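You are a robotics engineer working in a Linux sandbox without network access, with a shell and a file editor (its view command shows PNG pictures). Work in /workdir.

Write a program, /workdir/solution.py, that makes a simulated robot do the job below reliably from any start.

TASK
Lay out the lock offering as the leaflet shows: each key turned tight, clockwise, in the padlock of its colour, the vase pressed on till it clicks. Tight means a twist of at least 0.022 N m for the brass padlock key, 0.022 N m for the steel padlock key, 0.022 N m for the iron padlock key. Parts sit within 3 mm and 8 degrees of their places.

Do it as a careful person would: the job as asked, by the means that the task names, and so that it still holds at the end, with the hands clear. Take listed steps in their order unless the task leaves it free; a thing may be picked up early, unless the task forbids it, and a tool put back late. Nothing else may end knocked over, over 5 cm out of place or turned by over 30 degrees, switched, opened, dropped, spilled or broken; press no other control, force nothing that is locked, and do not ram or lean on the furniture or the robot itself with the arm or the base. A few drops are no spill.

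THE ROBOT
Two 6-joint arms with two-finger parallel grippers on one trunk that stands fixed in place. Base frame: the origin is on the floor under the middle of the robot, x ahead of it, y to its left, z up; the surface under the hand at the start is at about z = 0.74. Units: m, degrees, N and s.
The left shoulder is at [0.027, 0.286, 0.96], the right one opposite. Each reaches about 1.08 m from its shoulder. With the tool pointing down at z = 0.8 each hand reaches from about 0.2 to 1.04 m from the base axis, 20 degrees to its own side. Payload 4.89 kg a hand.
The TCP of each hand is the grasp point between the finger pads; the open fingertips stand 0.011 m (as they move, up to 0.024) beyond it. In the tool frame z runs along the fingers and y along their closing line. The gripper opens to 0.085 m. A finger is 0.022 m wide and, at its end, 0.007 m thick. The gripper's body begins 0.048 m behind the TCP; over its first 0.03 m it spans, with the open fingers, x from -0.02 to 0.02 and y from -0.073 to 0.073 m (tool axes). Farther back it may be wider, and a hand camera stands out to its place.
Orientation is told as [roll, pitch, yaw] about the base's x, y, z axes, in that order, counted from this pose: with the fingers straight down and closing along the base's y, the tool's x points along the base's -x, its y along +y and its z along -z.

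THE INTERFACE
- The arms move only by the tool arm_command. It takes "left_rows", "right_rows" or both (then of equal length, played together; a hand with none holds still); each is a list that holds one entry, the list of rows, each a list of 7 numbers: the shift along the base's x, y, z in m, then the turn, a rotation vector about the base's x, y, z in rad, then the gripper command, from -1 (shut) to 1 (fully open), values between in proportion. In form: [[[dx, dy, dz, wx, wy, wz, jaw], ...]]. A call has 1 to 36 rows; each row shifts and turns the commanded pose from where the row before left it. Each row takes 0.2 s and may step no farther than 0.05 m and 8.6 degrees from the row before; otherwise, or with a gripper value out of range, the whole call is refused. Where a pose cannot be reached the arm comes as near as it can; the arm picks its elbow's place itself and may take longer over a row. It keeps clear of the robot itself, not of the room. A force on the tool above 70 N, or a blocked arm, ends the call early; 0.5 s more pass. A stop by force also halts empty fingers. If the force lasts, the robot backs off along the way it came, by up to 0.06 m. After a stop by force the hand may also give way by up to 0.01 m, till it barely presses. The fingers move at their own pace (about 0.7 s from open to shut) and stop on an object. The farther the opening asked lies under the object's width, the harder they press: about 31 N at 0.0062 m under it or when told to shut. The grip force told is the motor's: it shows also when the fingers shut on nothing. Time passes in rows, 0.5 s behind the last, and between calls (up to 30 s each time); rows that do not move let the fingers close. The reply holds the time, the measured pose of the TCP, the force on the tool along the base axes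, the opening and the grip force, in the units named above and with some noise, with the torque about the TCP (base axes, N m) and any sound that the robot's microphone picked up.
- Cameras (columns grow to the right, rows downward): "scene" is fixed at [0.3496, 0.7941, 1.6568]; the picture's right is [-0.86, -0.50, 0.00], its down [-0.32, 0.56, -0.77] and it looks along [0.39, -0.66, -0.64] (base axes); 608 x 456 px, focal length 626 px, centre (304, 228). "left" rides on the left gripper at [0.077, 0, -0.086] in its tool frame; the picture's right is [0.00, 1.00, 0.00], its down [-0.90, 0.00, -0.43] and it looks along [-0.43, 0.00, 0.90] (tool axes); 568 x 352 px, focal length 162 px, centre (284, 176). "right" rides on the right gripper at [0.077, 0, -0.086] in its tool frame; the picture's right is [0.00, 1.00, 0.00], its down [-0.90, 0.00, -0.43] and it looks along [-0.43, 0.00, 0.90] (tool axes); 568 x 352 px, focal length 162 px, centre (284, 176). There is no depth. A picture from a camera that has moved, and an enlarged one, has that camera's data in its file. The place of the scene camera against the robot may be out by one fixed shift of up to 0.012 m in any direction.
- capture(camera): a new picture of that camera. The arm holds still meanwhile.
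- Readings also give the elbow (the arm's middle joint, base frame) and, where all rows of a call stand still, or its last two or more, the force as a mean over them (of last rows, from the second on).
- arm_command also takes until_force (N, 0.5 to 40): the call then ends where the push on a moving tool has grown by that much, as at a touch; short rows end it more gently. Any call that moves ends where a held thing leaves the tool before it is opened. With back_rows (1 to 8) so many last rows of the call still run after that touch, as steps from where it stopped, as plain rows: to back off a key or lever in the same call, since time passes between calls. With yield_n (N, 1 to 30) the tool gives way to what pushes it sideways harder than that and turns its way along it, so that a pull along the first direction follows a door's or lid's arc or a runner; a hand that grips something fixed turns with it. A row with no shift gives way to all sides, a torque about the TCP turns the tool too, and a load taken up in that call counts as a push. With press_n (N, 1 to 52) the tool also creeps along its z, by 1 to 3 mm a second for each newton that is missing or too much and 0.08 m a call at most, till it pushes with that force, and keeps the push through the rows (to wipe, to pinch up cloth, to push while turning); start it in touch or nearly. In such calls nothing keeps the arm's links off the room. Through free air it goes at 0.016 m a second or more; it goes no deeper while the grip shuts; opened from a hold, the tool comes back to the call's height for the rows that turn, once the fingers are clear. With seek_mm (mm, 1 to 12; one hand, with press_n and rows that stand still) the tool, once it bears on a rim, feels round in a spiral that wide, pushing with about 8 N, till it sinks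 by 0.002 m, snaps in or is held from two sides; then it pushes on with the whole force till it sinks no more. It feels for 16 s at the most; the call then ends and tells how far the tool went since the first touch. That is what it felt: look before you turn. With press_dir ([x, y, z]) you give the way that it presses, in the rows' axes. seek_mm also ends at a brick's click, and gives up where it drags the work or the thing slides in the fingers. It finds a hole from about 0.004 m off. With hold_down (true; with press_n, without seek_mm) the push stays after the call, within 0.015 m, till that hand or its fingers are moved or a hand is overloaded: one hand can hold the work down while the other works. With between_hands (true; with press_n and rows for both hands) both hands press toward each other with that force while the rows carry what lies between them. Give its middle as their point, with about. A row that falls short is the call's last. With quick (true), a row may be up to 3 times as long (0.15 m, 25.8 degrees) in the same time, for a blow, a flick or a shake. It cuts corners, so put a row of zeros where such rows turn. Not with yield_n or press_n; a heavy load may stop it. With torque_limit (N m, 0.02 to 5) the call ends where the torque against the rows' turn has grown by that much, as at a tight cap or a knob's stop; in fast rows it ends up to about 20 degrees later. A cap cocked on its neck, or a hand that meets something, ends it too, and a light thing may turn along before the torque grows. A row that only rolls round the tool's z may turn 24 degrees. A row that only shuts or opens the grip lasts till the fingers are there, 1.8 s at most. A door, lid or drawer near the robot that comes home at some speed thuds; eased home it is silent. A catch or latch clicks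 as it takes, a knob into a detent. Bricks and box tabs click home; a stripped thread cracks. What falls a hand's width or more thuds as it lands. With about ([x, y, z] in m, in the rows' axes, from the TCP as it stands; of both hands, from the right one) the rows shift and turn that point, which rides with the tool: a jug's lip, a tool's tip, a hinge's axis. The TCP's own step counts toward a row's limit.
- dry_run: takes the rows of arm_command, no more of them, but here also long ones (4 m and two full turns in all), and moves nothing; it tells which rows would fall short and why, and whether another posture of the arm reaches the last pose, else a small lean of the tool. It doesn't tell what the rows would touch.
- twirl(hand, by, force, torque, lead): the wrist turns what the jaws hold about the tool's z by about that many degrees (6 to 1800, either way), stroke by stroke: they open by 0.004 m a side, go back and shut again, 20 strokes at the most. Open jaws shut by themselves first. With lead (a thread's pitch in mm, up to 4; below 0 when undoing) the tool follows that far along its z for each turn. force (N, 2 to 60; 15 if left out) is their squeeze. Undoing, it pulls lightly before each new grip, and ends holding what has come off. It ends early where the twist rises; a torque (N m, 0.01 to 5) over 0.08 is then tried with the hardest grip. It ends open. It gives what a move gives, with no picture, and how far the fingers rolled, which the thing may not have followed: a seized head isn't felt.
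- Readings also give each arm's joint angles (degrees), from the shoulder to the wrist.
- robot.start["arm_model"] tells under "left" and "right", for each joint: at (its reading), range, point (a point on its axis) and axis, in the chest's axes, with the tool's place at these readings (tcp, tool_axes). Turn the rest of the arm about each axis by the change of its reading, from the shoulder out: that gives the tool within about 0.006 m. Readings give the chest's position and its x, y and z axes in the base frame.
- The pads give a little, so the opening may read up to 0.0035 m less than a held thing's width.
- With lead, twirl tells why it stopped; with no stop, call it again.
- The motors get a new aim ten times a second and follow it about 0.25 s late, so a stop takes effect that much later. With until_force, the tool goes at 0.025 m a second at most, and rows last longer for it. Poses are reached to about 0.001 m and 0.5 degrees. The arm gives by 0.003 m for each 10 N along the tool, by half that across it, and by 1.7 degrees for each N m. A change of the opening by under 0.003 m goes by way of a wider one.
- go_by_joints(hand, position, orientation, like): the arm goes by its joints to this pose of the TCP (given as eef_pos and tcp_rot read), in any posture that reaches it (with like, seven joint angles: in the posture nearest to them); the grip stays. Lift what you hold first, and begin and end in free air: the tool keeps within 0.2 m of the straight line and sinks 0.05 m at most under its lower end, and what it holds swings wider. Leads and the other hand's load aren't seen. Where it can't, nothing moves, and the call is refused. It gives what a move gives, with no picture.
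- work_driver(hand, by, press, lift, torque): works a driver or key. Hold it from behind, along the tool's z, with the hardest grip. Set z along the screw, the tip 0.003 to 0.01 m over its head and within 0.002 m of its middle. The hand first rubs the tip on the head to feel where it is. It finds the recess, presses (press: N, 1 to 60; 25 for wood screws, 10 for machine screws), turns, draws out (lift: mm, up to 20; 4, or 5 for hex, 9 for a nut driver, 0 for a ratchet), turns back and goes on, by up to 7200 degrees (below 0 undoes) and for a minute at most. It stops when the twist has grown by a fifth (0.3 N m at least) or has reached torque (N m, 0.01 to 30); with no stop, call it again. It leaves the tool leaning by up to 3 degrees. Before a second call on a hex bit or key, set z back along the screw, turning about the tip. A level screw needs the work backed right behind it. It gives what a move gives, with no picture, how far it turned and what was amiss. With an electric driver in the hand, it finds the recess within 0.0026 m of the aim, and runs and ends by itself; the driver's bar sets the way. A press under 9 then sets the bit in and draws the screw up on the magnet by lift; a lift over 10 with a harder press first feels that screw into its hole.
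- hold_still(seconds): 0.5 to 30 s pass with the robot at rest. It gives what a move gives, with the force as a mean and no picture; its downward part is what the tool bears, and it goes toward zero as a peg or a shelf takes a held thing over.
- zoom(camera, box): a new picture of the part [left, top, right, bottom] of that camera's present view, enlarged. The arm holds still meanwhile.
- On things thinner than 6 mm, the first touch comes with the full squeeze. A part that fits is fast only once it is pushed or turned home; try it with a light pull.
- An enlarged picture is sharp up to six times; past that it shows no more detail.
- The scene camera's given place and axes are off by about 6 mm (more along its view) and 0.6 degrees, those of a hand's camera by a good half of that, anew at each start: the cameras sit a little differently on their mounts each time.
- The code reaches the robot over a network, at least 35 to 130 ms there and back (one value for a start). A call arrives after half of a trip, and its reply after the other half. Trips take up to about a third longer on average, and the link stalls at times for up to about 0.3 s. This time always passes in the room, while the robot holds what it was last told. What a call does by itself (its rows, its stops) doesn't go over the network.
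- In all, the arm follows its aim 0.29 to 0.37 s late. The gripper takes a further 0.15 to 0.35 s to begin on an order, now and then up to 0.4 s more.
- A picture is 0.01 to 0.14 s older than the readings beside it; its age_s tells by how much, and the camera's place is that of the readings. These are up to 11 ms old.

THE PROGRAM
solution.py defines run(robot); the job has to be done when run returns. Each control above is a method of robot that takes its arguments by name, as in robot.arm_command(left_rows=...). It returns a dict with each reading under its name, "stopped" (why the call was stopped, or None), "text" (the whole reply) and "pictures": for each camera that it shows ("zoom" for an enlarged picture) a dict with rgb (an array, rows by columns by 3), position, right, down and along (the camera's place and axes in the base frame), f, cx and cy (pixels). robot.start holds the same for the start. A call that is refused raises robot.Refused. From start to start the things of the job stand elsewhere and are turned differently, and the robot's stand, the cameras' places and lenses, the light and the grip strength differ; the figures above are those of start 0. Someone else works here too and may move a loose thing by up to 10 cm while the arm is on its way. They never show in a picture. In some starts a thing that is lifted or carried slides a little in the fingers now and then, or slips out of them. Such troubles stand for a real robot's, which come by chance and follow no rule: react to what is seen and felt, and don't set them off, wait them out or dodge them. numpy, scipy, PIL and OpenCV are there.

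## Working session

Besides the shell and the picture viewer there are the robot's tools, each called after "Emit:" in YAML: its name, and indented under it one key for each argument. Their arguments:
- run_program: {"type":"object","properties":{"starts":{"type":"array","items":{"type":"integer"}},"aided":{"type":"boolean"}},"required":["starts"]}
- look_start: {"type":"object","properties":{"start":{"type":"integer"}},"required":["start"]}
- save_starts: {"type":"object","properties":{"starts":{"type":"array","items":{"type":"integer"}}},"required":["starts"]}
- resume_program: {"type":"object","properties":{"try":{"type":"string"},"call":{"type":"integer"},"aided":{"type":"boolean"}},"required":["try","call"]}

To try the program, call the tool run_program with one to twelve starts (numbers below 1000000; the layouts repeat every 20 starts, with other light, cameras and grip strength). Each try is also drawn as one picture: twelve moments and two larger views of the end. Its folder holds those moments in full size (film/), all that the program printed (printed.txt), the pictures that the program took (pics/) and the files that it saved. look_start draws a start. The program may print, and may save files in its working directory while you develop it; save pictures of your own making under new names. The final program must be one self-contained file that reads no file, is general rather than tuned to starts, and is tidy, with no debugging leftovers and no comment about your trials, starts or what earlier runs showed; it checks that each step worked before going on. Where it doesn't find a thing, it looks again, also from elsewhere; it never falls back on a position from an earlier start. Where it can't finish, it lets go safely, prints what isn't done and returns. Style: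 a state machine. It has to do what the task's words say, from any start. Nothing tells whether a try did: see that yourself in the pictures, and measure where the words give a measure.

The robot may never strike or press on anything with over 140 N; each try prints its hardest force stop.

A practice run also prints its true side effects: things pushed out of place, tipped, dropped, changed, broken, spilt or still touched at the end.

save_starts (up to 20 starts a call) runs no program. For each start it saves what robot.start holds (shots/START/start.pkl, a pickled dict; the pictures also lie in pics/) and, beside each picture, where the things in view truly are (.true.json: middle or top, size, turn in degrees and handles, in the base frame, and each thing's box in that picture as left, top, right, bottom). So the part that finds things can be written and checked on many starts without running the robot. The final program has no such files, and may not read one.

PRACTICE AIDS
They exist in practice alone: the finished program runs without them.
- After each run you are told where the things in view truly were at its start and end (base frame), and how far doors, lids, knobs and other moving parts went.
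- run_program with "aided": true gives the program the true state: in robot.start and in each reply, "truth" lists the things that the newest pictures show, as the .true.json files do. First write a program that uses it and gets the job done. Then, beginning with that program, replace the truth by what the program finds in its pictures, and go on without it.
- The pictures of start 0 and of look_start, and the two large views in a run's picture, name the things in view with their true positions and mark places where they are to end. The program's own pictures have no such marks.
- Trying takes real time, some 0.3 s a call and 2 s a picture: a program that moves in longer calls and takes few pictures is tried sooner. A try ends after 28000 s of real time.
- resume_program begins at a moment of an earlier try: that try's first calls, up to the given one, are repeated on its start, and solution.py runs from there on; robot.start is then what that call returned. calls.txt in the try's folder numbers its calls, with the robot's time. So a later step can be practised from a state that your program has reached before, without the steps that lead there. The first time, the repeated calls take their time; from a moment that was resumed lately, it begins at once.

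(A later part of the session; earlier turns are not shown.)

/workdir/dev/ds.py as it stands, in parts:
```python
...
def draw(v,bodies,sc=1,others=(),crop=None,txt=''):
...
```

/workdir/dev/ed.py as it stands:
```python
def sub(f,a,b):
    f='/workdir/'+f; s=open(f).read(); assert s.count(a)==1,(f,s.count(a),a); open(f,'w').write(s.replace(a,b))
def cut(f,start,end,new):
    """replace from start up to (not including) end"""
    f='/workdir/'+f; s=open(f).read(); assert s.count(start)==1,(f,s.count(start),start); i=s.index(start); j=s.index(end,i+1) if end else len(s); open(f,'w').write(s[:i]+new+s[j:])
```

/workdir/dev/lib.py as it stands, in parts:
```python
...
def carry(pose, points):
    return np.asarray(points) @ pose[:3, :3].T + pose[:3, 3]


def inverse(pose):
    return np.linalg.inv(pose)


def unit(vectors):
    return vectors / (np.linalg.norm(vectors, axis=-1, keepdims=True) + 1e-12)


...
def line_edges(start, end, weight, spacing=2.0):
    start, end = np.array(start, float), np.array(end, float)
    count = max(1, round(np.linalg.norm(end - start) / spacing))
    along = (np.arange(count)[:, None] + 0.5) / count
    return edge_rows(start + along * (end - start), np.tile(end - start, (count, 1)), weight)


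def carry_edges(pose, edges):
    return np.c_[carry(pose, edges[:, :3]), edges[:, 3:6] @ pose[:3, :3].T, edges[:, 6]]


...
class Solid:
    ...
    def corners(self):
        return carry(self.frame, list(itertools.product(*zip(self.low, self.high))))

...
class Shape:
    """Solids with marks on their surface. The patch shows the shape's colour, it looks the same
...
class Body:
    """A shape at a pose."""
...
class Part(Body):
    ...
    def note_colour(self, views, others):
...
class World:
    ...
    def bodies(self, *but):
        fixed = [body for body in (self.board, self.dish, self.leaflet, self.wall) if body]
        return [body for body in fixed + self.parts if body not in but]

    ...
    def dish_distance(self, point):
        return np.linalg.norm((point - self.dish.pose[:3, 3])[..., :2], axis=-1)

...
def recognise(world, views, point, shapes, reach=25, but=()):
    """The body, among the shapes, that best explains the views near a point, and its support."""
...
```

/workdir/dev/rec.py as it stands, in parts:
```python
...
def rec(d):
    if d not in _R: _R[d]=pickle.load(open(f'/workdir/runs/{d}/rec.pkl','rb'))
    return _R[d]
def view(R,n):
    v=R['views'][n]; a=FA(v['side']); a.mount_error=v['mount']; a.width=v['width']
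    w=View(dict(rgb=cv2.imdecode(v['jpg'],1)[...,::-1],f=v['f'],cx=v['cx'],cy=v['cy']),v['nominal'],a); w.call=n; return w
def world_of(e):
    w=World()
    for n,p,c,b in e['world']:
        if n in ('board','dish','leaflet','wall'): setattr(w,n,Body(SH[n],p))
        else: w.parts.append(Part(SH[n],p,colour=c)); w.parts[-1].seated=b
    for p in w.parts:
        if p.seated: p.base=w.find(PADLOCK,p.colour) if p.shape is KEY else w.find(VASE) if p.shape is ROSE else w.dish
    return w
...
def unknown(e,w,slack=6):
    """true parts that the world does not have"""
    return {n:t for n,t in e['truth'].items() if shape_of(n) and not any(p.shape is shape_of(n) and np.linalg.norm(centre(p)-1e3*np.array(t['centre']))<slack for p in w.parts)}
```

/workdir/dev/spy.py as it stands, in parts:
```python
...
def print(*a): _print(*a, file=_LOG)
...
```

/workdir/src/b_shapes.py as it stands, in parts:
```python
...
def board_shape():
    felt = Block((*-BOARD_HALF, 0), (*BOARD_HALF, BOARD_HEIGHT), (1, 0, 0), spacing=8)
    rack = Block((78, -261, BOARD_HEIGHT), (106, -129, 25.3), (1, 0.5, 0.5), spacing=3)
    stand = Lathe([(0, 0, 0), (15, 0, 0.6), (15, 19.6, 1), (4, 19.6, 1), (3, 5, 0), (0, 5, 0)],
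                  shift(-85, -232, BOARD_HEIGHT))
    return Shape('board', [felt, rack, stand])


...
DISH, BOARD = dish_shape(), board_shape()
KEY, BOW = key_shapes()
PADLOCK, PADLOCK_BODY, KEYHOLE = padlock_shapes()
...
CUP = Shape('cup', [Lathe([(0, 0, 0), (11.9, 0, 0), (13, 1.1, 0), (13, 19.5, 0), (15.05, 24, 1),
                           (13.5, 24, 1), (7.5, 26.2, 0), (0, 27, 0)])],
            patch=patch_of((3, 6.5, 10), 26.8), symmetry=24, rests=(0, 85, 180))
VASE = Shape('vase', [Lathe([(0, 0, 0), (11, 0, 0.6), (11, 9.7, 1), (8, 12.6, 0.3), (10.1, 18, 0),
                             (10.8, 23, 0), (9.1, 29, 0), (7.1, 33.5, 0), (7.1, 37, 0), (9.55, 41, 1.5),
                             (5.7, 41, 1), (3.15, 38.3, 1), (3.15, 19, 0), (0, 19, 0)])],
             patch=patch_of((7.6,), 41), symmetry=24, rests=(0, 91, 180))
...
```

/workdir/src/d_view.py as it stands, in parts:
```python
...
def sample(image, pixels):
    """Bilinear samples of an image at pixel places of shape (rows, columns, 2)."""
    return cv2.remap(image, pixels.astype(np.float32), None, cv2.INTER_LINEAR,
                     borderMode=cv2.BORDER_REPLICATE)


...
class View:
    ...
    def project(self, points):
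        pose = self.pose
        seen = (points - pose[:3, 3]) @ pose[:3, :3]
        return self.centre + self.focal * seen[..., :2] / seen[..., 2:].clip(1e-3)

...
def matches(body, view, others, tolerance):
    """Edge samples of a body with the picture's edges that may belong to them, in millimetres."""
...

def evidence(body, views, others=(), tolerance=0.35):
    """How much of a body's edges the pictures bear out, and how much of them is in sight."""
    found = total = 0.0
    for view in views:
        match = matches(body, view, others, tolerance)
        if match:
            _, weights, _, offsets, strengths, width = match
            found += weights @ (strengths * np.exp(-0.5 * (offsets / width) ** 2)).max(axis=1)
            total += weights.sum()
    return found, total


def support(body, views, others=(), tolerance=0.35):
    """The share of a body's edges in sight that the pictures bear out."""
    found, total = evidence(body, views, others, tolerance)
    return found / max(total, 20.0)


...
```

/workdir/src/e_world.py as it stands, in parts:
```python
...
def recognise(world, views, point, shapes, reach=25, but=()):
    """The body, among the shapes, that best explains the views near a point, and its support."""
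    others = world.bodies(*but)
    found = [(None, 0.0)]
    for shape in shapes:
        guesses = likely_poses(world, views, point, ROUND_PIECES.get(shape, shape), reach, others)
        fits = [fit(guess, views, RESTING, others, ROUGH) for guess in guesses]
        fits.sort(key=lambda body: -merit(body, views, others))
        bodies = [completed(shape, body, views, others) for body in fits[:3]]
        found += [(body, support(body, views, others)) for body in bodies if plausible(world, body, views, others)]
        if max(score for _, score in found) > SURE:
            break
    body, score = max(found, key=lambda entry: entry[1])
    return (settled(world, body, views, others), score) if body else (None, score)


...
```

```bash
cd /workdir/dev && cat t6.py t1.py ds.py t10.py dig.py tr.sh ed.py build.sh
```

```text
from ds import *
import time
from multiprocessing import Pool
cv2.setNumThreads(1)
def job(s):
    V,T,arms,D=load(s); w=mkworld(V,T,D); out=[]; ims=[]; rng=np.random.default_rng(s)
    for n,t in T.items():
        sh=shape_of(n)
        if sh in (None,KEY) or (s==4 and sh is ROSE): continue
        c=1e3*np.array(t['centre']); vs=[v for v in V if v.tag==n]
        t0=time.time(); p=c+np.r_[rng.normal(0,6,2),0]
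        res={k.name:recognise(w,vs,p,[k]) for k in (PADLOCK,CUP,VASE,ROSE)}
        b,sc=max(res.values(),key=lambda r:r[1])
        second=sorted((r[1],k) for k,r in res.items())[-2]
        err=np.linalg.norm((b.middle-c)[:2]); ok=b.shape is sh and err<2 and abs(tilt_of(b.pose)-t['tilt'])<3
        part=Part(b.shape,b.pose)
        for v in vs: part.note_colour(v,w.bodies())
        line=f"{s} {n} -> {b.shape.name} {sc:.2f} (2nd {second[1]} {second[0]:.2f}) err {err:.1f} tilt {tilt_of(b.pose):.0f}/{t['tilt']} gap {w.gap_under(b):.1f} kh {support(Body(KEYHOLE,b.pose),vs,(),.5):.2f} t {time.time()-t0:.1f} {len(vs)}"
        out.append((ok,sc,second[0],line,n,part.shades,tilt_of(b.pose),s))
        if not ok or sc-second[0]<.15 or sc<.55: ims+=[draw(v,[b],.7,crop=340,txt=f"{s} {n[:8]} {b.shape.name} {sc:.2f}") for v in vs]
    return out,ims
R=Pool(2).map(job,STARTS if len(sys.argv)<2 else list(map(int,sys.argv[1:])))
O=[o for r in R for o in r[0]]; ims=[i for r in R for i in r[1]]
pickle.dump(O,open('/tmp/O.pkl','wb'))
for o in O:
    if not o[0] or o[1]-o[2]<.15 or o[1]<.55: print('OK ' if o[0] else 'BAD',o[3])
print(len(O),sum(o[0] for o in O),np.percentile([o[1] for o in O if o[0]],[0,10,50,90]).round(2),np.percentile([o[2] for o in O if o[0]],[10,50,90,100]).round(2))
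if ims: mont(ims[:40],8,1)
from ds import *
import time
for s in STARTS:
    V,T,arms,D=load(s,False); t0=time.time()
    w=mkworld(V,T); wide=[v for v in V if v.tag=='wide']; t1=time.time()
    o=f"{s} board {show(w.board.pose)[:-9]} {support(w.board,wide[:2]):.2f} leaf {show(inverse(w.board.pose)@w.leaflet.pose)[:-9]} {support(w.leaflet,wide):.2f} dish {T['copper lock dish']['centre'][:2]}"
    for v in (V[0],V[2],V[5],V[9]):
        d,sc=find_dish(v,w.board.pose[:3,3]+[20,-30,9],130); o+=f' | {d.pose[0,3]:.0f},{d.pose[1,3]:.0f} {yaw_of(d.pose):.0f} {sc:.2f}'
    print(o,f'{t1-t0:.1f} {time.time()-t1:.1f}')
import sys,glob,pickle,json; sys.path.insert(0,'/workdir/dev')
from lib import *
from dm import mont
class FA:
    def __init__(s,side): s.side=side; s.mount_error=np.eye(4); s.width=85
def load(start,cal=True):
    f=glob.glob(f'/workdir/runs/01[56]_start{start}/data.pkl')[0]; d=pickle.load(open(f,'rb')); arms={s:FA(s) for s in SIDES}; V=[]
    for v in d['views']:
        w=View(dict(rgb=cv2.imdecode(v['jpg'],1)[...,::-1],f=v['f'],cx=v['cx'],cy=v['cy']),v['nominal'],arms[v['side']]); w.tag=v['tag']; V.append(w)
    T=d['truth']; t=T['copper lock dish']; dish=Body(DISH,shift(t['centre'][0]*1e3,t['centre'][1]*1e3,749)@turn(Z,t['yaw']+90)); dishes={}
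    if cal:
        for s,a in arms.items():
            vs=[v for v in V if v.tag=='dish' and v.arm is a]
            dishes[s]=fit(dish,vs,(30,30,3,.2,.2,30),tolerances=(2.5,1.6,1,.5,.3,.2),calibrate=True)
            vs+=[v for v in V if v.tag=='tile' and v.arm is a and v.shows(carry(dish.pose,ring(60,18))).mean()>.5]
            dishes[s]=fit(dishes[s],vs,(30,30,1,.05,.05,30),tolerances=(2.5,1.6,1,.5,.3,.2),calibrate=True)
    return V,T,arms,dishes
STARTS=[0,1,2,3,4,5,6,7,8,10,11,12,13,14,16,18]
def draw(v,bodies,sc=1,others=(),crop=None,txt=''):
    im=v.rgb[...,::-1].clip(0,255).astype(np.uint8); o=np.zeros(2)
    if crop is not None:
        c=v.project(bodies[0].middle); o=np.clip(c-crop/2,0,v.size-crop).astype(int); im=im[o[1]:o[1]+crop,o[0]:o[0]+crop]
    im=cv2.resize(im,None,fx=sc,fy=sc,interpolation=cv2.INTER_CUBIC)
    for b in bodies:
        for p in v.outline(b,others)[2]: cv2.circle(im,tuple(np.rint(((p-o+.5)*sc-.5)*16).astype(int)),12,(0,255,0),-1,cv2.LINE_AA,4)
    cv2.putText(im,txt,(3,16),0,.55,(0,255,255),2)
    return im
def show(p): return f"({p[0,3]:.1f},{p[1,3]:.1f},{p[2,3]:.1f}) yaw {yaw_of(p):.1f} tilt {tilt_of(p):.1f}"

def shape_of(n): return KEY if 'key' in n else PADLOCK if 'padlock' in n else CUP if 'cup' in n else VASE if 'vase' in n else ROSE if 'rose' in n else None
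def true_body(t):
    sh=shape_of(t['name']); c=1e3*np.array(t['centre']); z=1e3*t['foot_top_z'][0]
    return Body(sh,shift(c[0],c[1],z)@turn(Z,t['yaw'])@shift(-10*(sh is PADLOCK)))
def rect(v,pose,xr,zr,k=12,normal=None):
    """picture on the plane through pose's z axis facing the eye"""
    z=pose[:3,2]; n=v.eye-pose[:3,3] if normal is None else normal; x=unit(np.cross(z,n))
    a=np.arange(xr[0],xr[1],1/k); b=np.arange(zr[1],zr[0],-1/k)
    P=pose[:3,3]+a[None,:,None]*x+b[:,None,None]*z
    im=sample(v.rgb,v.project(P))[...,::-1]; im=(255*(im/255)**.7).astype(np.uint8).copy(); g=im.copy()
    for t in range(int(xr[0]),int(xr[1])):
        if t%5==0: cv2.line(g,(int((t-xr[0])*k),0),(int((t-xr[0])*k),9999),(0,255,0) if t else (0,0,255),1); cv2.putText(im,str(t),(int((t-xr[0])*k),12),0,.4,(255,255,255))
    for t in range(int(zr[0]),int(zr[1])):
        if t%5==0: cv2.line(g,(0,int((zr[1]-t)*k)),(9999,int((zr[1]-t)*k)),(0,255,0),1); cv2.putText(im,str(t),(0,int((zr[1]-t)*k)),0,.4,(255,255,255))
    return cv2.addWeighted(im,.7,g,.3,0)
def old_views(f):
    V=[]; arms={s:FA(s) for s in SIDES}
    for p in pickle.load(open(f,'rb')):
        a=arms[p['hand']]; a.width=1e3*p.get('w',.085); n=camera_pose(p); T=shift(*1e3*p['pose'][0]); T[:3,:3]=p['pose'][1]; n[:3,3]=(T@CAMERA_MOUNT)[:3,3]
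        v=View(p,n,a); v.tag=p['tag']; V.append(v)
    return V,arms
def mkworld(V,T,D=None):
    w=World(); wide=[v for v in V if v.tag=='wide']; w.board=find_board(wide[:2],740)
    w.leaflet=find_leaflet(wide,w.board); w.dish=D['right'] if D else None
    w.parts=[Part(KEY,w.board.pose@p) for p in RACK_SLOTS]
    return w
# offline: can a part be brought home from random fallen poses?  t10.py shape tilt count [dish]
from t9 import *
import time
def case(a):
    name,tilt,k,where=a; rng=np.random.default_rng(k); w=world((2,5,7,1)[k%4]); J=Job.__new__(Job); J.world=w
    for sh,cs in STEPS:
        if sh.name==name: break
        for c in cs: p=w.find(sh,c); h=J.home(p); p.pose=h.pose; p.base=h.base; p.fast=True
    p=w.find(sh,cs[k%len(cs)])
    while 1:
        xy=w.dish.pose[:2,3]+(rng.uniform(-85,85,2) if where=='dish' else rng.uniform((-250,-330),(170,330)))
        if (where=='dish')!=(w.dish_distance(np.r_[xy,0])<100): continue
        p.pose=shift(*xy,800)@turn(Z,rng.uniform(0,360))@resting_turns(sh,tilt,1)[0]; p.pose=shift(z=-w.gap_under(p))@p.pose
        if room(w,p.skin[None],0.,[b for b in w.bodies(p)])[0]>-.3 and abs(p.skin[:,2].min()-w.ground(p.middle))<1: break
    o=f'{name} {tilt} {np.round(p.middle-w.dish.pose[:3,3])} R{w.dish_distance(p.middle):.0f}:'; t0=time.time()
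    for i in range(4):
        h=J.home(p); d=plan_transfer(w,p,[h]); tip=tilt_of(p.pose)>45 and sh is not ROSE
        pl=(plan_rest(w,p) if tip or not d or d.hold.cost>4 else None) or d
        if not pl: o+=' NONE'; break
        r=plan_release(w,p,pl,pl.grasp,[pl.place])
        o+=f" {pl.side[0]}{pl.cost:.1f}{'' if pl is d else '*'}({pl.hold.height:g},{pl.hold.depth:g},{pl.hold.aside:g},{pl.hold.width:g}){180-tilt_of(p.pose@pl.grasp):.0f}/{180-tilt_of(pl.place.pose@r.grasp):.0f}>{tilt_of(pl.place.pose):.0f}"
        p.pose=pl.place.pose
        if pl is d: break
    return o+f' {time.time()-t0:.0f}s'
if __name__=='__main__':
    n=sys.argv
    for o in Pool(2).imap(case,[(n[1],int(n[2]),k,n[4] if len(n)>4 else '') for k in range(int(n[3]))]): print(o,flush=True)
import sys,re,glob,itertools
for f in sorted(glob.glob(sys.argv[1])):
    print('---',f); out=[]
    for l in open(f):
        l=l.rstrip()
        if 'CHAOS' in l: out.append('\n  '+re.sub(r' yaw.*','',l.strip()).replace('CHAOS drop ','DROP '))
        elif re.match(r'^[a-z][a-z ]*, [a-z]+: ',l) and 'slipped' not in l: out.append(l.replace('no grasp on it is clear','nograsp').replace('the fingers ',''))
        elif 'not where it was' in l: out.append('lost '+l.split(':')[0])
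        elif 'slipped' in l and not (out and 'DROP' in out[-1]): out.append('SLIP '+l.split(':')[0])
        elif l.startswith('== survey') and ' #0 ' not in l: out.append('S'+l.split()[2])
        elif l.startswith(('Not done','The lock')): out.append('\n  '+l)
    print(' | '.join(f'{k}'+(f' x{n}' if n>1 else '') for k,n in ((k,len(list(g))) for k,g in itertools.groupby(out))))
# trouble digest of runs: dev/tr.sh 019
for d in /workdir/runs/$1_start*; do echo "--- ${d##*/} $(tail -2 $d/log.txt | tr '\n' ' ')"; grep -E "^[a-z].*, [a-z]+: |^the search|not where|TRUTH|left the tool|== survey #[1-9]|heard=thud|Traceback|Error" $d/log.txt | grep -v "mm off" | cut -c1-${3:-150} | uniq -c | head -${2:-14}; done
def sub(f,a,b):
    f='/workdir/'+f; s=open(f).read(); assert s.count(a)==1,(f,s.count(a),a); open(f,'w').write(s.replace(a,b))
def cut(f,start,end,new):
    """replace from start up to (not including) end"""
    f='/workdir/'+f; s=open(f).read(); assert s.count(start)==1,(f,s.count(start),start); i=s.index(start); j=s.index(end,i+1) if end else len(s); open(f,'w').write(s[:i]+new+s[j:])
cd /workdir; cat src/[a-z]_*.py > dev/lib.py; cp dev/lib.py solution.py; for f in "$@"; do cat $f >> solution.py; done
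```

```bash
cd /workdir && sh dev/build.sh && cd dev && python3 - <<'E'
from ed import *
sub('dev/t6.py',"        for v in vs: part.note_colour(v,w.bodies())","        part.note_colour(vs,w.bodies())")
sub('dev/t6.py',"second=sorted((r[1],k) for k,r in res.items())[-2]","second=sorted((r[1],k) for k,r in res.items())[-2]\n        if b is None: out.append((False,0,0,f'{s} {n} NONE',n,[],0,s)); continue")
E
export OMP_NUM_THREADS=1; time python3 t6.py; time python3 t1.py
```

```text
BAD 4 kumkum cup -> cup 0.41 (2nd padlock 0.27) err 1.0 tilt 163/85 gap 0.0 kh 0.00 t 4.4 2
127 126 [0.74 0.8  0.85 0.92] [0.   0.35 0.42 0.47]
0 board (832.7,-30.0,740.3) yaw 0.4 0.52 leaf (184.4,19.4,-1.3) yaw -0.2 0.68 dish [0.835, -0.035] | 837,-34 -0 0.47 | 837,-34 -0 0.60 | 830,-30 1 0.46 | 829,-30 0 0.61 0.5 1.3
1 board (683.0,-33.3,740.0) yaw 0.1 0.54 leaf (162.6,58.2,-0.8) yaw 0.2 0.59 dish [0.711, -0.014] | 710,-13 -180 0.62 | 710,-12 -180 0.71 | 707,-12 -180 0.49 | 707,-12 -179 0.59 0.5 1.3
2 board (638.5,27.8,739.4) yaw -1.1 0.55 leaf (170.3,-47.2,0.7) yaw -0.7 0.71 dish [0.64, 0.026] | 644,25 -1 0.54 | 644,25 -1 0.63 | 639,28 -2 0.53 | 639,28 -1 0.66 0.5 1.3
3 board (686.4,118.0,740.3) yaw 0.3 0.49 leaf (178.7,13.2,-0.2) yaw -1.4 0.58 dish [0.685, 0.115] | 689,118 0 0.54 | 689,117 0 0.59 | 683,117 0 0.48 | 683,117 -0 0.54 0.5 1.3
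4 board (798.0,68.0,740.1) yaw -0.3 0.58 leaf (156.9,-12.3,0.1) yaw 0.3 0.59 dish [0.8, 0.069] | 799,69 -0 0.58 | 798,70 -0 0.65 | 797,66 -1 0.50 | 798,68 -1 0.60 0.5 1.3
5 board (737.3,-79.8,739.9) yaw 0.3 0.47 leaf (156.9,-4.0,0.0) yaw 1.2 0.60 dish [0.74, -0.078] | 737,-76 -0 0.44 | 736,-75 0 0.55 | 739,-80 1 0.48 | 739,-80 0 0.60 0.5 1.3
6 board (834.0,-34.6,740.0) yaw -0.3 0.55 leaf (172.5,-3.2,-0.3) yaw -0.5 0.66 dish [0.835, -0.035] | 833,-34 -0 0.59 | 833,-34 -0 0.68 | 837,-36 -0 0.54 | 838,-35 -0 0.57 0.5 1.3
7 board (778.2,127.6,740.1) yaw -1.9 0.52 leaf (175.2,-22.3,-0.3) yaw 6.1 0.60 dish [0.78, 0.126] | 781,129 -2 0.47 | 782,127 -2 0.51 | 775,125 -2 0.50 | 776,127 -2 0.55 0.5 1.2
8 board (782.2,14.4,739.9) yaw 0.2 0.58 leaf (168.3,36.7,0.3) yaw 0.7 0.75 dish [0.785, 0.015] | 782,14 0 0.54 | 783,14 0 0.64 | 783,15 0 0.55 | 783,15 0 0.63 0.5 1.3
10 board (683.4,68.0,740.0) yaw 0.2 0.52 leaf (163.7,34.9,1.0) yaw 1.8 0.58 dish [0.685, 0.065] | 685,64 0 0.55 | 685,64 0 0.66 | 686,69 0 0.52 | 687,70 0 0.54 0.5 1.3
11 board (697.8,118.3,740.1) yaw -0.2 0.51 leaf (170.3,-17.4,-0.1) yaw -1.9 0.59 dish [0.691, 0.118] | 696,120 0 0.47 | 696,119 0 0.53 | 695,119 0 0.45 | 696,119 -0 0.58 0.5 1.3
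12 board (684.9,62.7,740.1) yaw -0.4 0.54 leaf (155.0,75.6,0.1) yaw 0.5 0.58 dish [0.685, 0.065] | 684,61 -0 0.57 | 685,61 0 0.65 | 684,64 0 0.50 | 686,65 -0 0.57 0.5 1.4
13 board (836.6,64.8,739.7) yaw 0.2 0.47 leaf (152.7,21.1,0.2) yaw -0.0 0.62 dish [0.835, 0.065] | 832,64 -1 0.59 | 833,63 -1 0.66 | 839,65 0 0.55 | 839,65 -0 0.65 0.5 1.3
14 board (735.8,64.0,740.7) yaw -0.2 0.59 leaf (176.5,-16.0,-0.9) yaw 1.5 0.59 dish [0.735, 0.065] | 735,62 0 0.59 | 735,63 0 0.69 | 734,65 -0 0.55 | 735,65 -0 0.64 0.5 1.3
16 board (683.5,-36.6,740.4) yaw -0.1 0.51 leaf (160.2,43.8,0.8) yaw 1.0 0.59 dish [0.685, -0.035] | 683,-38 -0 0.58 | 683,-38 -0 0.67 | 685,-35 0 0.54 | 686,-34 0 0.65 0.5 1.3
18 board (687.9,67.1,740.4) yaw -0.4 0.56 leaf (158.6,12.0,0.2) yaw 3.4 0.45 dish [0.685, 0.065] | 686,63 -0 0.57 | 686,64 0 0.64 | 686,70 0 0.52 | 686,70 0 0.64 0.5 1.3
real	4m29.487s
user	8m45.201s
sys	0m1.644s

real	0m33.262s
user	0m33.019s
sys	0m0.343s
```

```bash
cd /workdir/dev && cat > r4.py <<'E'
# false scores of recognise where no missing part is near
from rec import *
import os,random
from multiprocessing import Pool
def job(c):
    d,i=c; R=rec(d); e=R['events'][i]; w=world_of(e); vs=[view(R,x) for x in e['views']]; out=[]
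    for sh in (KEY,CUP,VASE,PADLOCK):
        b,s=recognise(w,vs,e['point'],[sh],45)
        out.append((sh.name,s,evidence(b,vs,w.bodies())[1] if b else 0,w.dish_distance(b.middle) if b else 0,d,i))
    return out
if __name__=='__main__':
    C=[]
    for d in sorted(os.path.basename(x) for x in glob.glob('/workdir/runs/023*')):
        R=rec(d)
        for i,e in enumerate(R['events']):
            if e['kind']=='recognise' and len(e['views'])==2:
                w=world_of(e)
                if all(np.abs(1e3*np.array(t['centre'])-e['point'])[:2].max()>80 for t in unknown(e,w).values()): C.append((d,i))
    random.seed(1); C=sorted(random.sample(C,70))
    O=[x for o in Pool(2).map(job,C,4) for x in o]
    for n in ('key','cup','vase','padlock'):
        l=sorted((o for o in O if o[0]==n),key=lambda o:-o[1]); print(n,np.percentile([o[1] for o in l],[25,50,75,90,100]).round(2),[f'{o[1]:.2f}/{o[2]:.0f}/R{o[3]:.0f}' for o in l[:7]])
E
export OMP_NUM_THREADS=1; time python3 r4.py
```

```text
key [0.   0.17 0.43 0.5  0.6 ] ['0.60/186/R160', '0.56/64/R103', '0.56/62/R117', '0.56/29/R112', '0.53/51/R106', '0.52/206/R177', '0.50/191/R214']
cup [0.   0.   0.19 0.36 0.69] ['0.69/51/R104', '0.48/138/R199', '0.44/114/R119', '0.41/97/R112', '0.38/156/R172', '0.37/151/R267', '0.37/134/R116']
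vase [0.   0.   0.15 0.23 0.37] ['0.37/153/R53', '0.33/118/R78', '0.32/151/R77', '0.32/180/R119', '0.31/211/R196', '0.27/212/R224', '0.27/183/R259']
padlock [0.   0.   0.   0.26 0.54] ['0.54/212/R181', '0.52/70/R108', '0.50/63/R105', '0.39/218/R176', '0.33/184/R304', '0.33/153/R106', '0.27/199/R306']
real	3m33.236s
user	6m58.156s
sys	0m1.207s
```

```bash
cd /workdir/dev && cat > /tmp/rk.py <<'E'
import sys; sys.path.insert(0,'/workdir/dev')
from rec import *
import os
ims=[]
for d in ('023_start2','023_start5','023_start7','023_start18'):
    if not os.path.exists(f'/workdir/runs/{d}/rec.pkl'): continue
    R=rec(d); n=0
    for e in R['events']:
        if e['kind']=='track' and e['body'][0]=='board' and e['views'][0]>150 and n<1:
            w=world_of(e); b=Body(BOARD,e['body'][1])
            for vn in e['views'][:2]:
                v=view(R,vn); k=6; xs=np.arange(62,122,1/k); ys=np.arange(-275,-115,1/k)
                P=carry(b.pose,np.dstack([*np.meshgrid(xs,ys),np.full((len(ys),len(xs)),25.3)]))
                im=sample(v.rgb,v.project(P))[...,::-1]; im=(255*(im/255)**.7).astype(np.uint8).copy()
                for x in (78,92,106): cv2.line(im,(int((x-62)*k),0),(int((x-62)*k),60),(0,255,0),1); cv2.line(im,(int((x-62)*k),900),(int((x-62)*k),999),(0,255,0),1)
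                for y in (-261,-240,-195,-150,-129): cv2.line(im,(0,int((y+275)*k)),(80,int((y+275)*k)),(0,255,0),1)
                ims.append(im); print(d,vn,carry(inverse(b.pose),v.eye).round())
            n+=1
cv2.imwrite('/workdir/v/m.png',np.hstack(ims[:5]))
E
python3 /tmp/rk.py; ls ../runs | grep 023
```

```text
023_start2 356 [  37. -167.  211.]
023_start2 358 [  46. -275.  196.]
023_start5 280 [ -13. -131.  177.]
023_start5 282 [ -14. -253.  179.]
023_start18 309 [ -11. -137.  175.]
023_start18 311 [ -12. -253.  175.]
023_start15
023_start17
023_start18
023_start2
023_start5
023_start9
```

View /workdir/v/m.png

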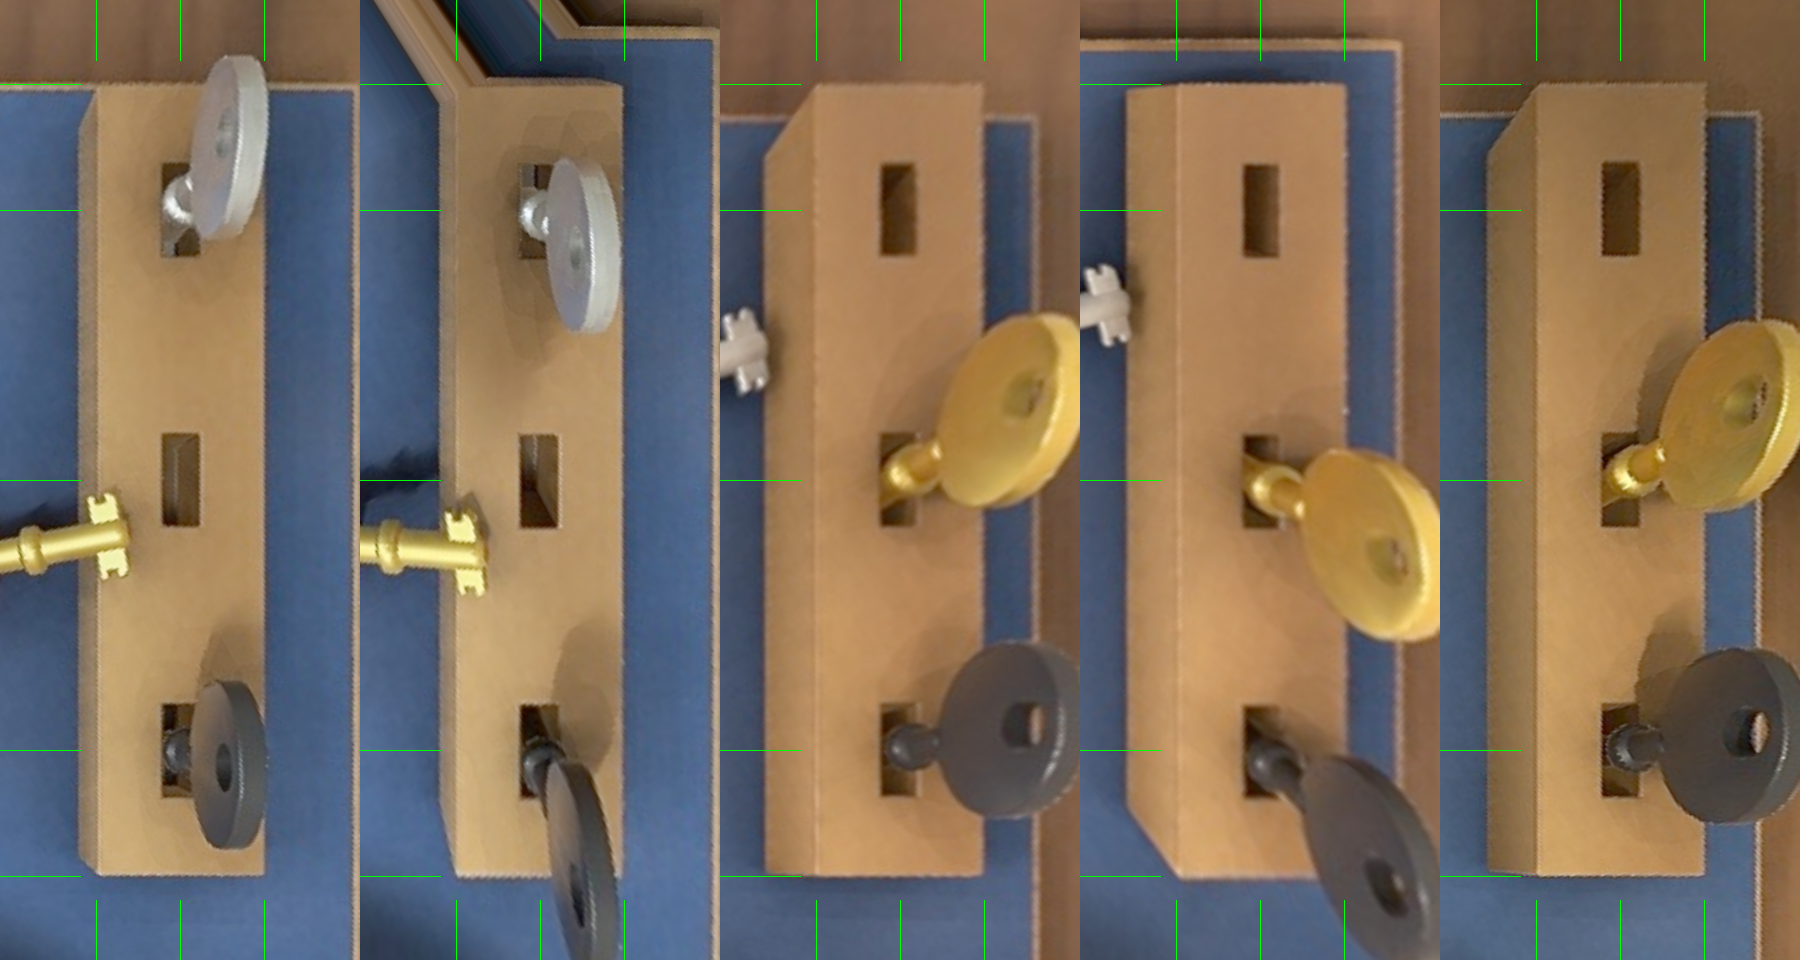

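```bash
cd /workdir/dev && python3 - <<'E'
from ed import *
sub('src/b_shapes.py',"""    return Shape('board', [felt, rack, stand])""","""    corners = [(-7.7, -3.1, 13.3), (7.7, -3.1, 13.3), (7.7, 3.1, 13.3), (-7.7, 3.1, 13.3)]
    marks = [carry_edges(slot, line_edges(a, b, 2.0))
             for slot in RACK_SLOTS for a, b in zip(corners, corners[1:] + corners)]
    return Shape('board', [felt, rack, stand], marks)""")
sub('dev/r4.py',"out.append((sh.name,s,evidence(b,vs,w.bodies())[1] if b else 0,w.dish_distance(b.middle) if b else 0,d,i))","out.append((sh.name,s,evidence(b,vs,w.bodies())[1] if b else 0,w.dish_distance(b.middle) if b else 0,d,i,b and b.pose))")
sub('dev/r4.py',"    for n in ('key','cup','vase','padlock'):","""    ims=[]
    for o in sorted(O,key=lambda o:-o[1])[:20]:
        R=rec(o[4]); e=R['events'][o[5]]; w=world_of(e); b=Body(SH[o[0]],o[6])
        ims+=[cv2.resize(draw(view(R,x),[b],1,w.bodies(),crop=200,txt=f'{o[0]} {o[1]:.2f} {o[2]:.0f}'),(200,200)) for x in e['views']]
    cv2.imwrite('/workdir/v/m.png',np.vstack([np.hstack(ims[i:i+8]) for i in range(0,len(ims),8)]))
    for n in ('key','cup','vase','padlock'):""")
E
cd .. && sh dev/build.sh && cd dev; export OMP_NUM_THREADS=1; time python3 r4.py
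```

```text
key [0.   0.17 0.43 0.5  0.6 ] ['0.60/186/R160', '0.56/64/R103', '0.56/62/R117', '0.56/29/R112', '0.53/51/R106', '0.52/206/R177', '0.50/191/R214']
cup [0.   0.   0.2  0.36 0.69] ['0.69/51/R104', '0.48/138/R199', '0.44/114/R119', '0.41/97/R112', '0.38/156/R172', '0.37/151/R267', '0.37/134/R116']
vase [0.   0.   0.15 0.23 0.37] ['0.37/153/R53', '0.33/118/R78', '0.32/151/R77', '0.32/180/R119', '0.31/211/R196', '0.27/212/R224', '0.27/183/R259']
padlock [0.   0.   0.   0.26 0.54] ['0.54/212/R181', '0.52/70/R108', '0.50/63/R105', '0.39/218/R176', '0.33/184/R304', '0.33/153/R106', '0.27/199/R306']
real	3m37.368s
user	7m5.716s
sys	0m1.356s
```

View /workdir/v/m.png

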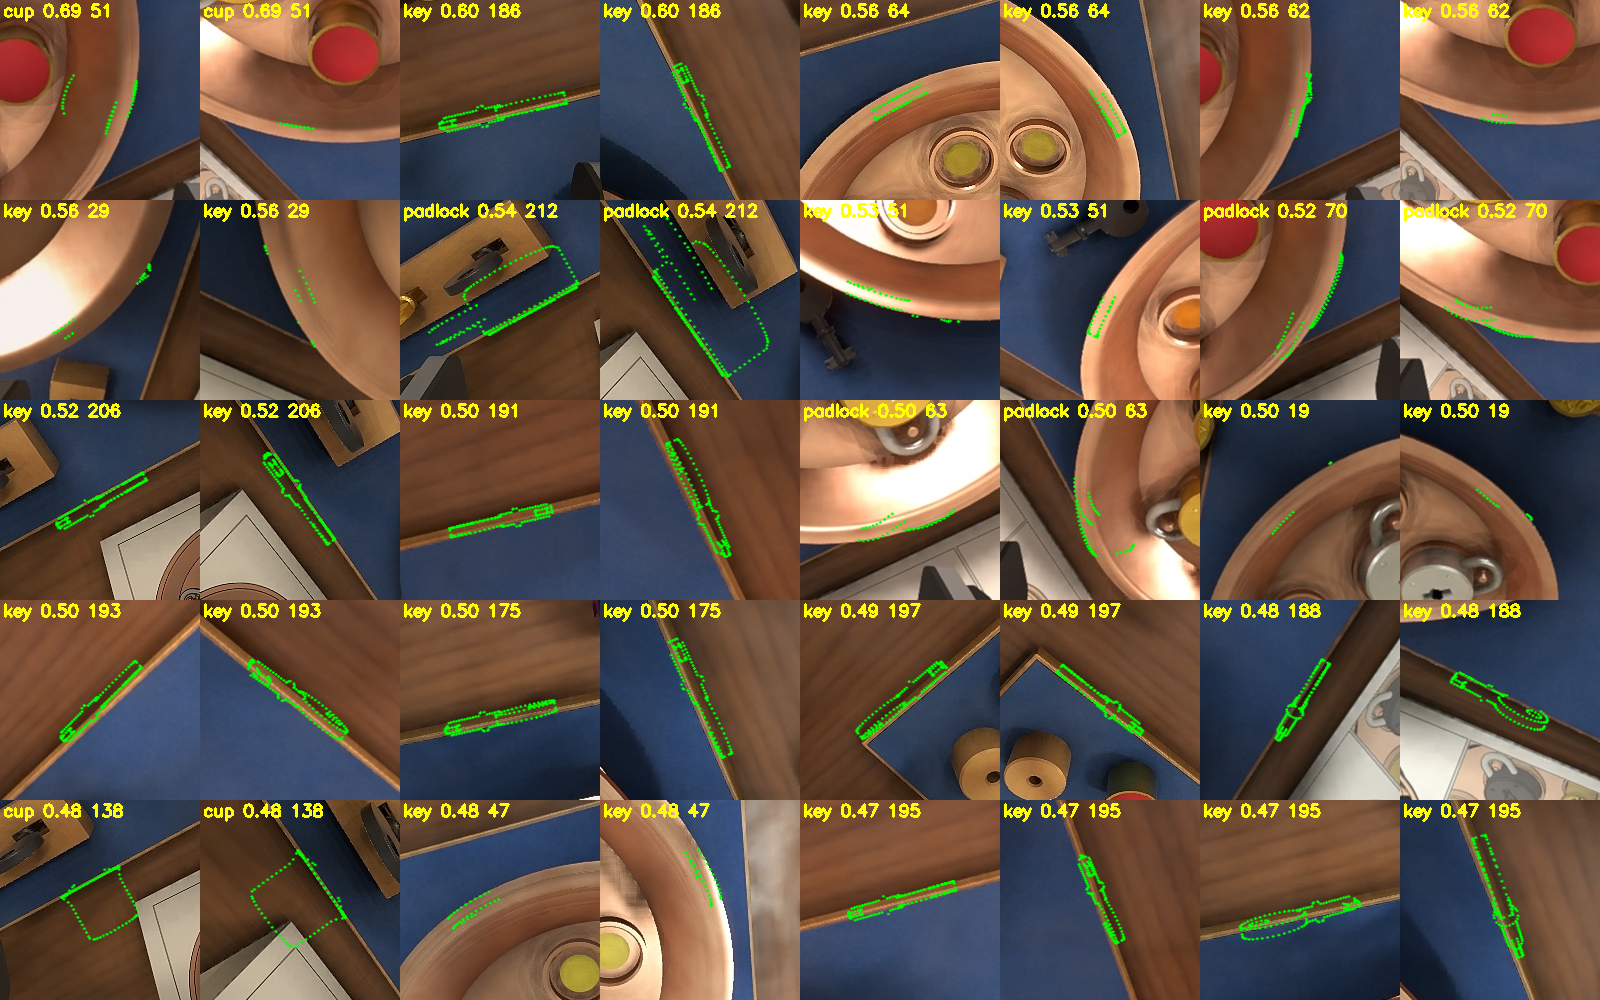

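```bash
cd /workdir/dev && python3 - <<'E'
from ed import *
cut('src/d_view.py','def evidence(','def support(','''def findings(body, views, others, tolerance):
    """For a body's edge samples in sight: their weights, how well the pictures bear each out,
    and the direction across each."""
    rows = [np.zeros((0, 5))]
    for view in views:
        match = matches(body, view, others, tolerance)
        if match:
            _, weights, aside, offsets, strengths, width = match
            rows.append(np.c_[weights, (strengths * np.exp(-0.5 * (offsets / width) ** 2)).max(axis=1), aside])
    rows = np.vstack(rows)
    return rows[:, 0], rows[:, 1], rows[:, 2:]


def evidence(body, views, others=(), tolerance=0.35):
    """How much of a body's edges the pictures bear out, and how much of them is in sight."""
    weights, found, _ = findings(body, views, others, tolerance)
    return weights @ found, weights.sum()


def credit(body, views, others=(), tolerance=0.35):
    """The support of a body in the level direction where it is least: a straight edge of
    something else, or a glimpse, earns none."""
    weights, found, aside = findings(body, views, others, tolerance)
    angles = np.arange(0, np.pi, np.pi / 12)
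    shares = weights[:, None] * (unit(aside[:, :2]) @ [np.cos(angles), np.sin(angles)]) ** 4
    return np.min(found @ shares / (shares.sum(axis=0) + 6))


''')
sub('src/e_world.py',"found += [(body, support(body, views, others)) for body","found += [(body, credit(body, views, others)) for body")
E
cd .. && sh dev/build.sh && cd dev; export OMP_NUM_THREADS=1; time python3 r4.py; python3 r3.py
```

```text
key [0.   0.   0.01 0.06 0.27] ['0.27/202/R287', '0.26/134/R226', '0.19/124/R228', '0.18/143/R227', '0.14/143/R278', '0.06/156/R293', '0.06/180/R295']
cup [0.   0.   0.01 0.04 0.18] ['0.18/142/R291', '0.14/126/R87', '0.12/139/R119', '0.09/173/R304', '0.07/149/R308', '0.06/114/R340', '0.05/128/R552']
vase [0.   0.   0.02 0.1  0.3 ] ['0.30/153/R53', '0.22/118/R78', '0.19/147/R87', '0.16/102/R83', '0.13/160/R293', '0.13/191/R299', '0.10/144/R303']
padlock [0.   0.   0.   0.04 0.18] ['0.18/200/R291', '0.14/150/R299', '0.13/172/R296', '0.08/184/R304', '0.07/123/R311', '0.06/144/R212', '0.05/212/R181']
BAD start15:199 steel padlock key s 0.14 err 30.2 tilt 32/90 R31 2s
BAD start15:269 steel padlock key s 0.00 err 99.0 tilt 0/90 R31 1s
BAD start15:324 brass padlock key s 0.01 err 55.9 tilt 93/102 R224 2s
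BAD start15:265 brass padlock key s 0.00 err 99.0 tilt 0/102 R224 2s
ok  start15:263 iron padlock key s 0.38 err 0.8 tilt 93/94 R119 2s
BAD start15:225 iron padlock key s 0.00 err 55.2 tilt 105/102 R224 2s
BAD start15:300 iron padlock key s 0.00 err 44.2 tilt 79/102 R224 2s
BAD start15:308 iron padlock key s 0.13 err 26.2 tilt 45/94 R119 2s
BAD start17:176 steel padlock key s 0.00 err 99.0 tilt 0/36 R88 2s
ok  start17:181 steel padlock key s 0.33 err 0.4 tilt 90/94 R127 2s
ok  start17:145 brass padlock key s 0.42 err 0.7 tilt 94/94 R139 2s
BAD start17:330 iron padlock key s 0.39 err 4.7 tilt 58/55 R90 2s
ok  start17:242 iron padlock key s 0.39 err 0.9 tilt 94/94 R127 2s
ok  start17:250 steel padlock key s 0.47 err 0.5 tilt 56/55 R90 2s
ok  start17:286 steel padlock key s 0.47 err 0.7 tilt 55/55 R90 2s
ok  start18:199 steel padlock key s 0.43 err 1.0 tilt 77/76 R16 2s
ok  start18:268 steel padlock key s 0.38 err 1.0 tilt 77/76 R16 2s
ok  start18:255 brass padlock key s 0.41 err 0.6 tilt 113/113 R186 2s
ok  start18:273 brass padlock key s 0.40 err 0.5 tilt 113/113 R186 2s
BAD start18:216 iron padlock key s 0.01 err 64.8 tilt 13/94 R108 2s
ok  start18:257 iron padlock key s 0.40 err 1.1 tilt 96/94 R108 2s
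ok  start18:391 steel padlock key s 0.39 err 2.0 tilt 88/88 R15 2s
ok  start18:356 steel padlock key s 0.36 err 2.2 tilt 89/88 R15 2s
ok  start2:57 brass padlock key s 0.44 err 0.1 tilt 114/114 R192 2s
ok  start2:203 brass padlock key s 0.42 err 0.4 tilt 114/114 R192 2s
ok  start2:180 iron padlock key s 0.39 err 0.9 tilt 94/94 R143 2s
ok  start2:231 iron padlock key s 0.39 err 1.1 tilt 97/94 R237 2s
ok  start2:223 iron padlock key s 0.27 err 0.5 tilt 95/94 R237 2s
ok  start2:470 brass padlock key s 0.46 err 0.9 tilt 97/94 R273 2s
ok  start2:513 brass bud vase s 0.47 err 1.3 tilt 88/88 R26 1s
ok  start5:43 steel padlock key s 0.50 err 0.4 tilt 95/94 R224 2s
ok  start5:266 brass padlock key s 0.45 err 0.6 tilt 112/113 R209 2s
ok  start5:305 brass padlock key s 0.45 err 0.9 tilt 113/113 R209 2s
ok  start5:165 iron padlock key s 0.44 err 1.3 tilt 98/94 R120 2s
BAD start5:160 iron padlock key s 0.07 err 53.4 tilt 108/94 R119 2s
ok  start9:309 steel padlock key s 0.36 err 0.8 tilt 95/95 R46 2s
BAD start9:173 steel padlock key s 0.11 err 9.2 tilt 66/81 R43 2s
ok  start9:262 brass padlock key s 0.25 err 0.8 tilt 81/80 R222 2s
BAD start9:304 brass padlock key s 0.21 err 15.1 tilt 23/80 R222 2s
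ok  start9:309 iron padlock key s 0.36 err 0.8 tilt 95/95 R46 2s
ok  start9:245 iron padlock key s 0.36 err 0.5 tilt 96/94 R47 2s
70 57 [0.25 0.27 0.33 0.36 0.36 0.36 0.36 0.38 0.38 0.39 0.39 0.39 0.39 0.4
 0.4  0.41 0.42 0.42 0.43 0.44 0.44 0.45 0.45 0.46 0.47 0.47 0.47 0.5
 0.54 0.54 0.56 0.56 0.57 0.59 0.59 0.6  0.6  0.61 0.63 0.64 0.65 0.65
 0.65 0.66 0.66 0.67 0.68 0.68 0.7  0.71 0.73 0.73 0.74 0.74 0.78 0.79
 0.83]
real	3m39.136s
user	7m10.929s
sys	0m0.997s
```

```bash
cd /workdir/runs && for d in 023_start*; do grep -n -B6 -A2 "fell short" $d/log.txt | cut -c1-220 | head -40; done | head -90; grep -c "fell short" 019*/log.txt 020*/log.txt 023*/log.txt | grep -v ":0"
```

```text
282-   recognise [733. 405. 752.] None 0.09
283-   recognise [ 523. -295.  752.] None 0.15
284-   recognise [803. 405. 752.] None 0.09
285-   recognise [ 803. -295.  752.] None 0.18
286-   recognise [523. 405. 752.] None 0.10
287-   recognise [943. 335. 752.] None 0.09
288:the search, search: the arm fell short
289-== recover #729 t=1386 
290-== survey #729 t=1386 
774-   recognise [470. 328. 752.] None 0.28
775-   recognise [ 470. -372.  752.] None 0.19
776-   recognise [750. 328. 752.] None 0.23
777-   recognise [330. 258. 752.] None 0.09
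778-   recognise [ 890. -302.  752.] None 0.12
779-   recognise [890. 258. 752.] None 0.11
780:the search, search: the arm fell short
781-== recover #1885 t=3752 
782-== survey #1885 t=3752 
--
1074-== prepare #2440 t=4842 turmeric cup
1075-   plan right cost 9.5 hold 23,5,-5,29.6 lean 23 swing 0 to (460.0,195.0,740.0) yaw 0.0 tilt 0.0 cpu 0.4
1076-== pick #2440 t=4842 turmeric cup
1077-   track cup True 0.83 d [ 0.7  0.6 -0. ] 0.4 err [-0.5  1.1 -0.2] [tur
1078-    (790.0,62.0,823.1) yaw -15.5 tilt 84.8  err [-0.6  0.  -0.7] [turmeric cup yaw 169.0 tilt 85] w 29.2
1079-== bring #2455 t=4870 turmeric cup
1080:turmeric cup, bring: the arm fell short
1081-== recover #2456 t=4874 turmeric cup
1082-== bring #2457 t=4877 turmeric cup
1083:turmeric cup, bring: the arm fell short
1084-== recover #2458 t=4878 turmeric cup
1085-== bring #2458 t=4878 turmeric cup
1086:turmeric cup, bring: the arm fell short
1087-== recover #2459 t=4879 turmeric cup
1088-== bring #2459 t=4879 turmeric cup
1089:turmeric cup, bring: the arm fell short
1090-== recover #2460 t=4880 turmeric cup
1091-== bring #2460 t=4880 turmeric cup
1092:turmeric cup, bring: the arm fell short
1093-== recover #2461 t=4881 turmeric cup
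1094-   TRUTH turmeric cup [0.432, 0.176, 0.844] y-81.0 t11 -> [0.494, 0.155, 0.754] y-109.0 t85
258-   recognise [680. 407. 752.] None 0.08
259-   recognise [ 470. -293.  752.] None 0.22
260-   recognise [750. 407. 752.] None 0.07
261-   recognise [ 750. -293.  752.] None 0.16
262-   recognise [470. 407. 752.] None 0.07
263-   recognise [890. 337. 752.] None 0.12
264:the search, search: the arm fell short
265-== recover #683 t=1335 
266-== survey #683 t=1335 
--
278-   recognise [820. 407. 752.] None 0.09
279-   recognise [ 960. -153.  752.] None 0.20
280-   recognise [ 400. -293.  752.] None 0.09
281-   recognise [ 820. -293.  752.] None 0.11
282-   recognise [330. 407. 752.] None 0.10
283-   recognise [ 330. -293.  752.] None 0.09
284:the search, search: the arm fell short
285-== recover #762 t=1493 
286-== survey #762 t=1493 
023_start15/log.txt:1
023_start2/log.txt:6
023_start9/log.txt:2
```

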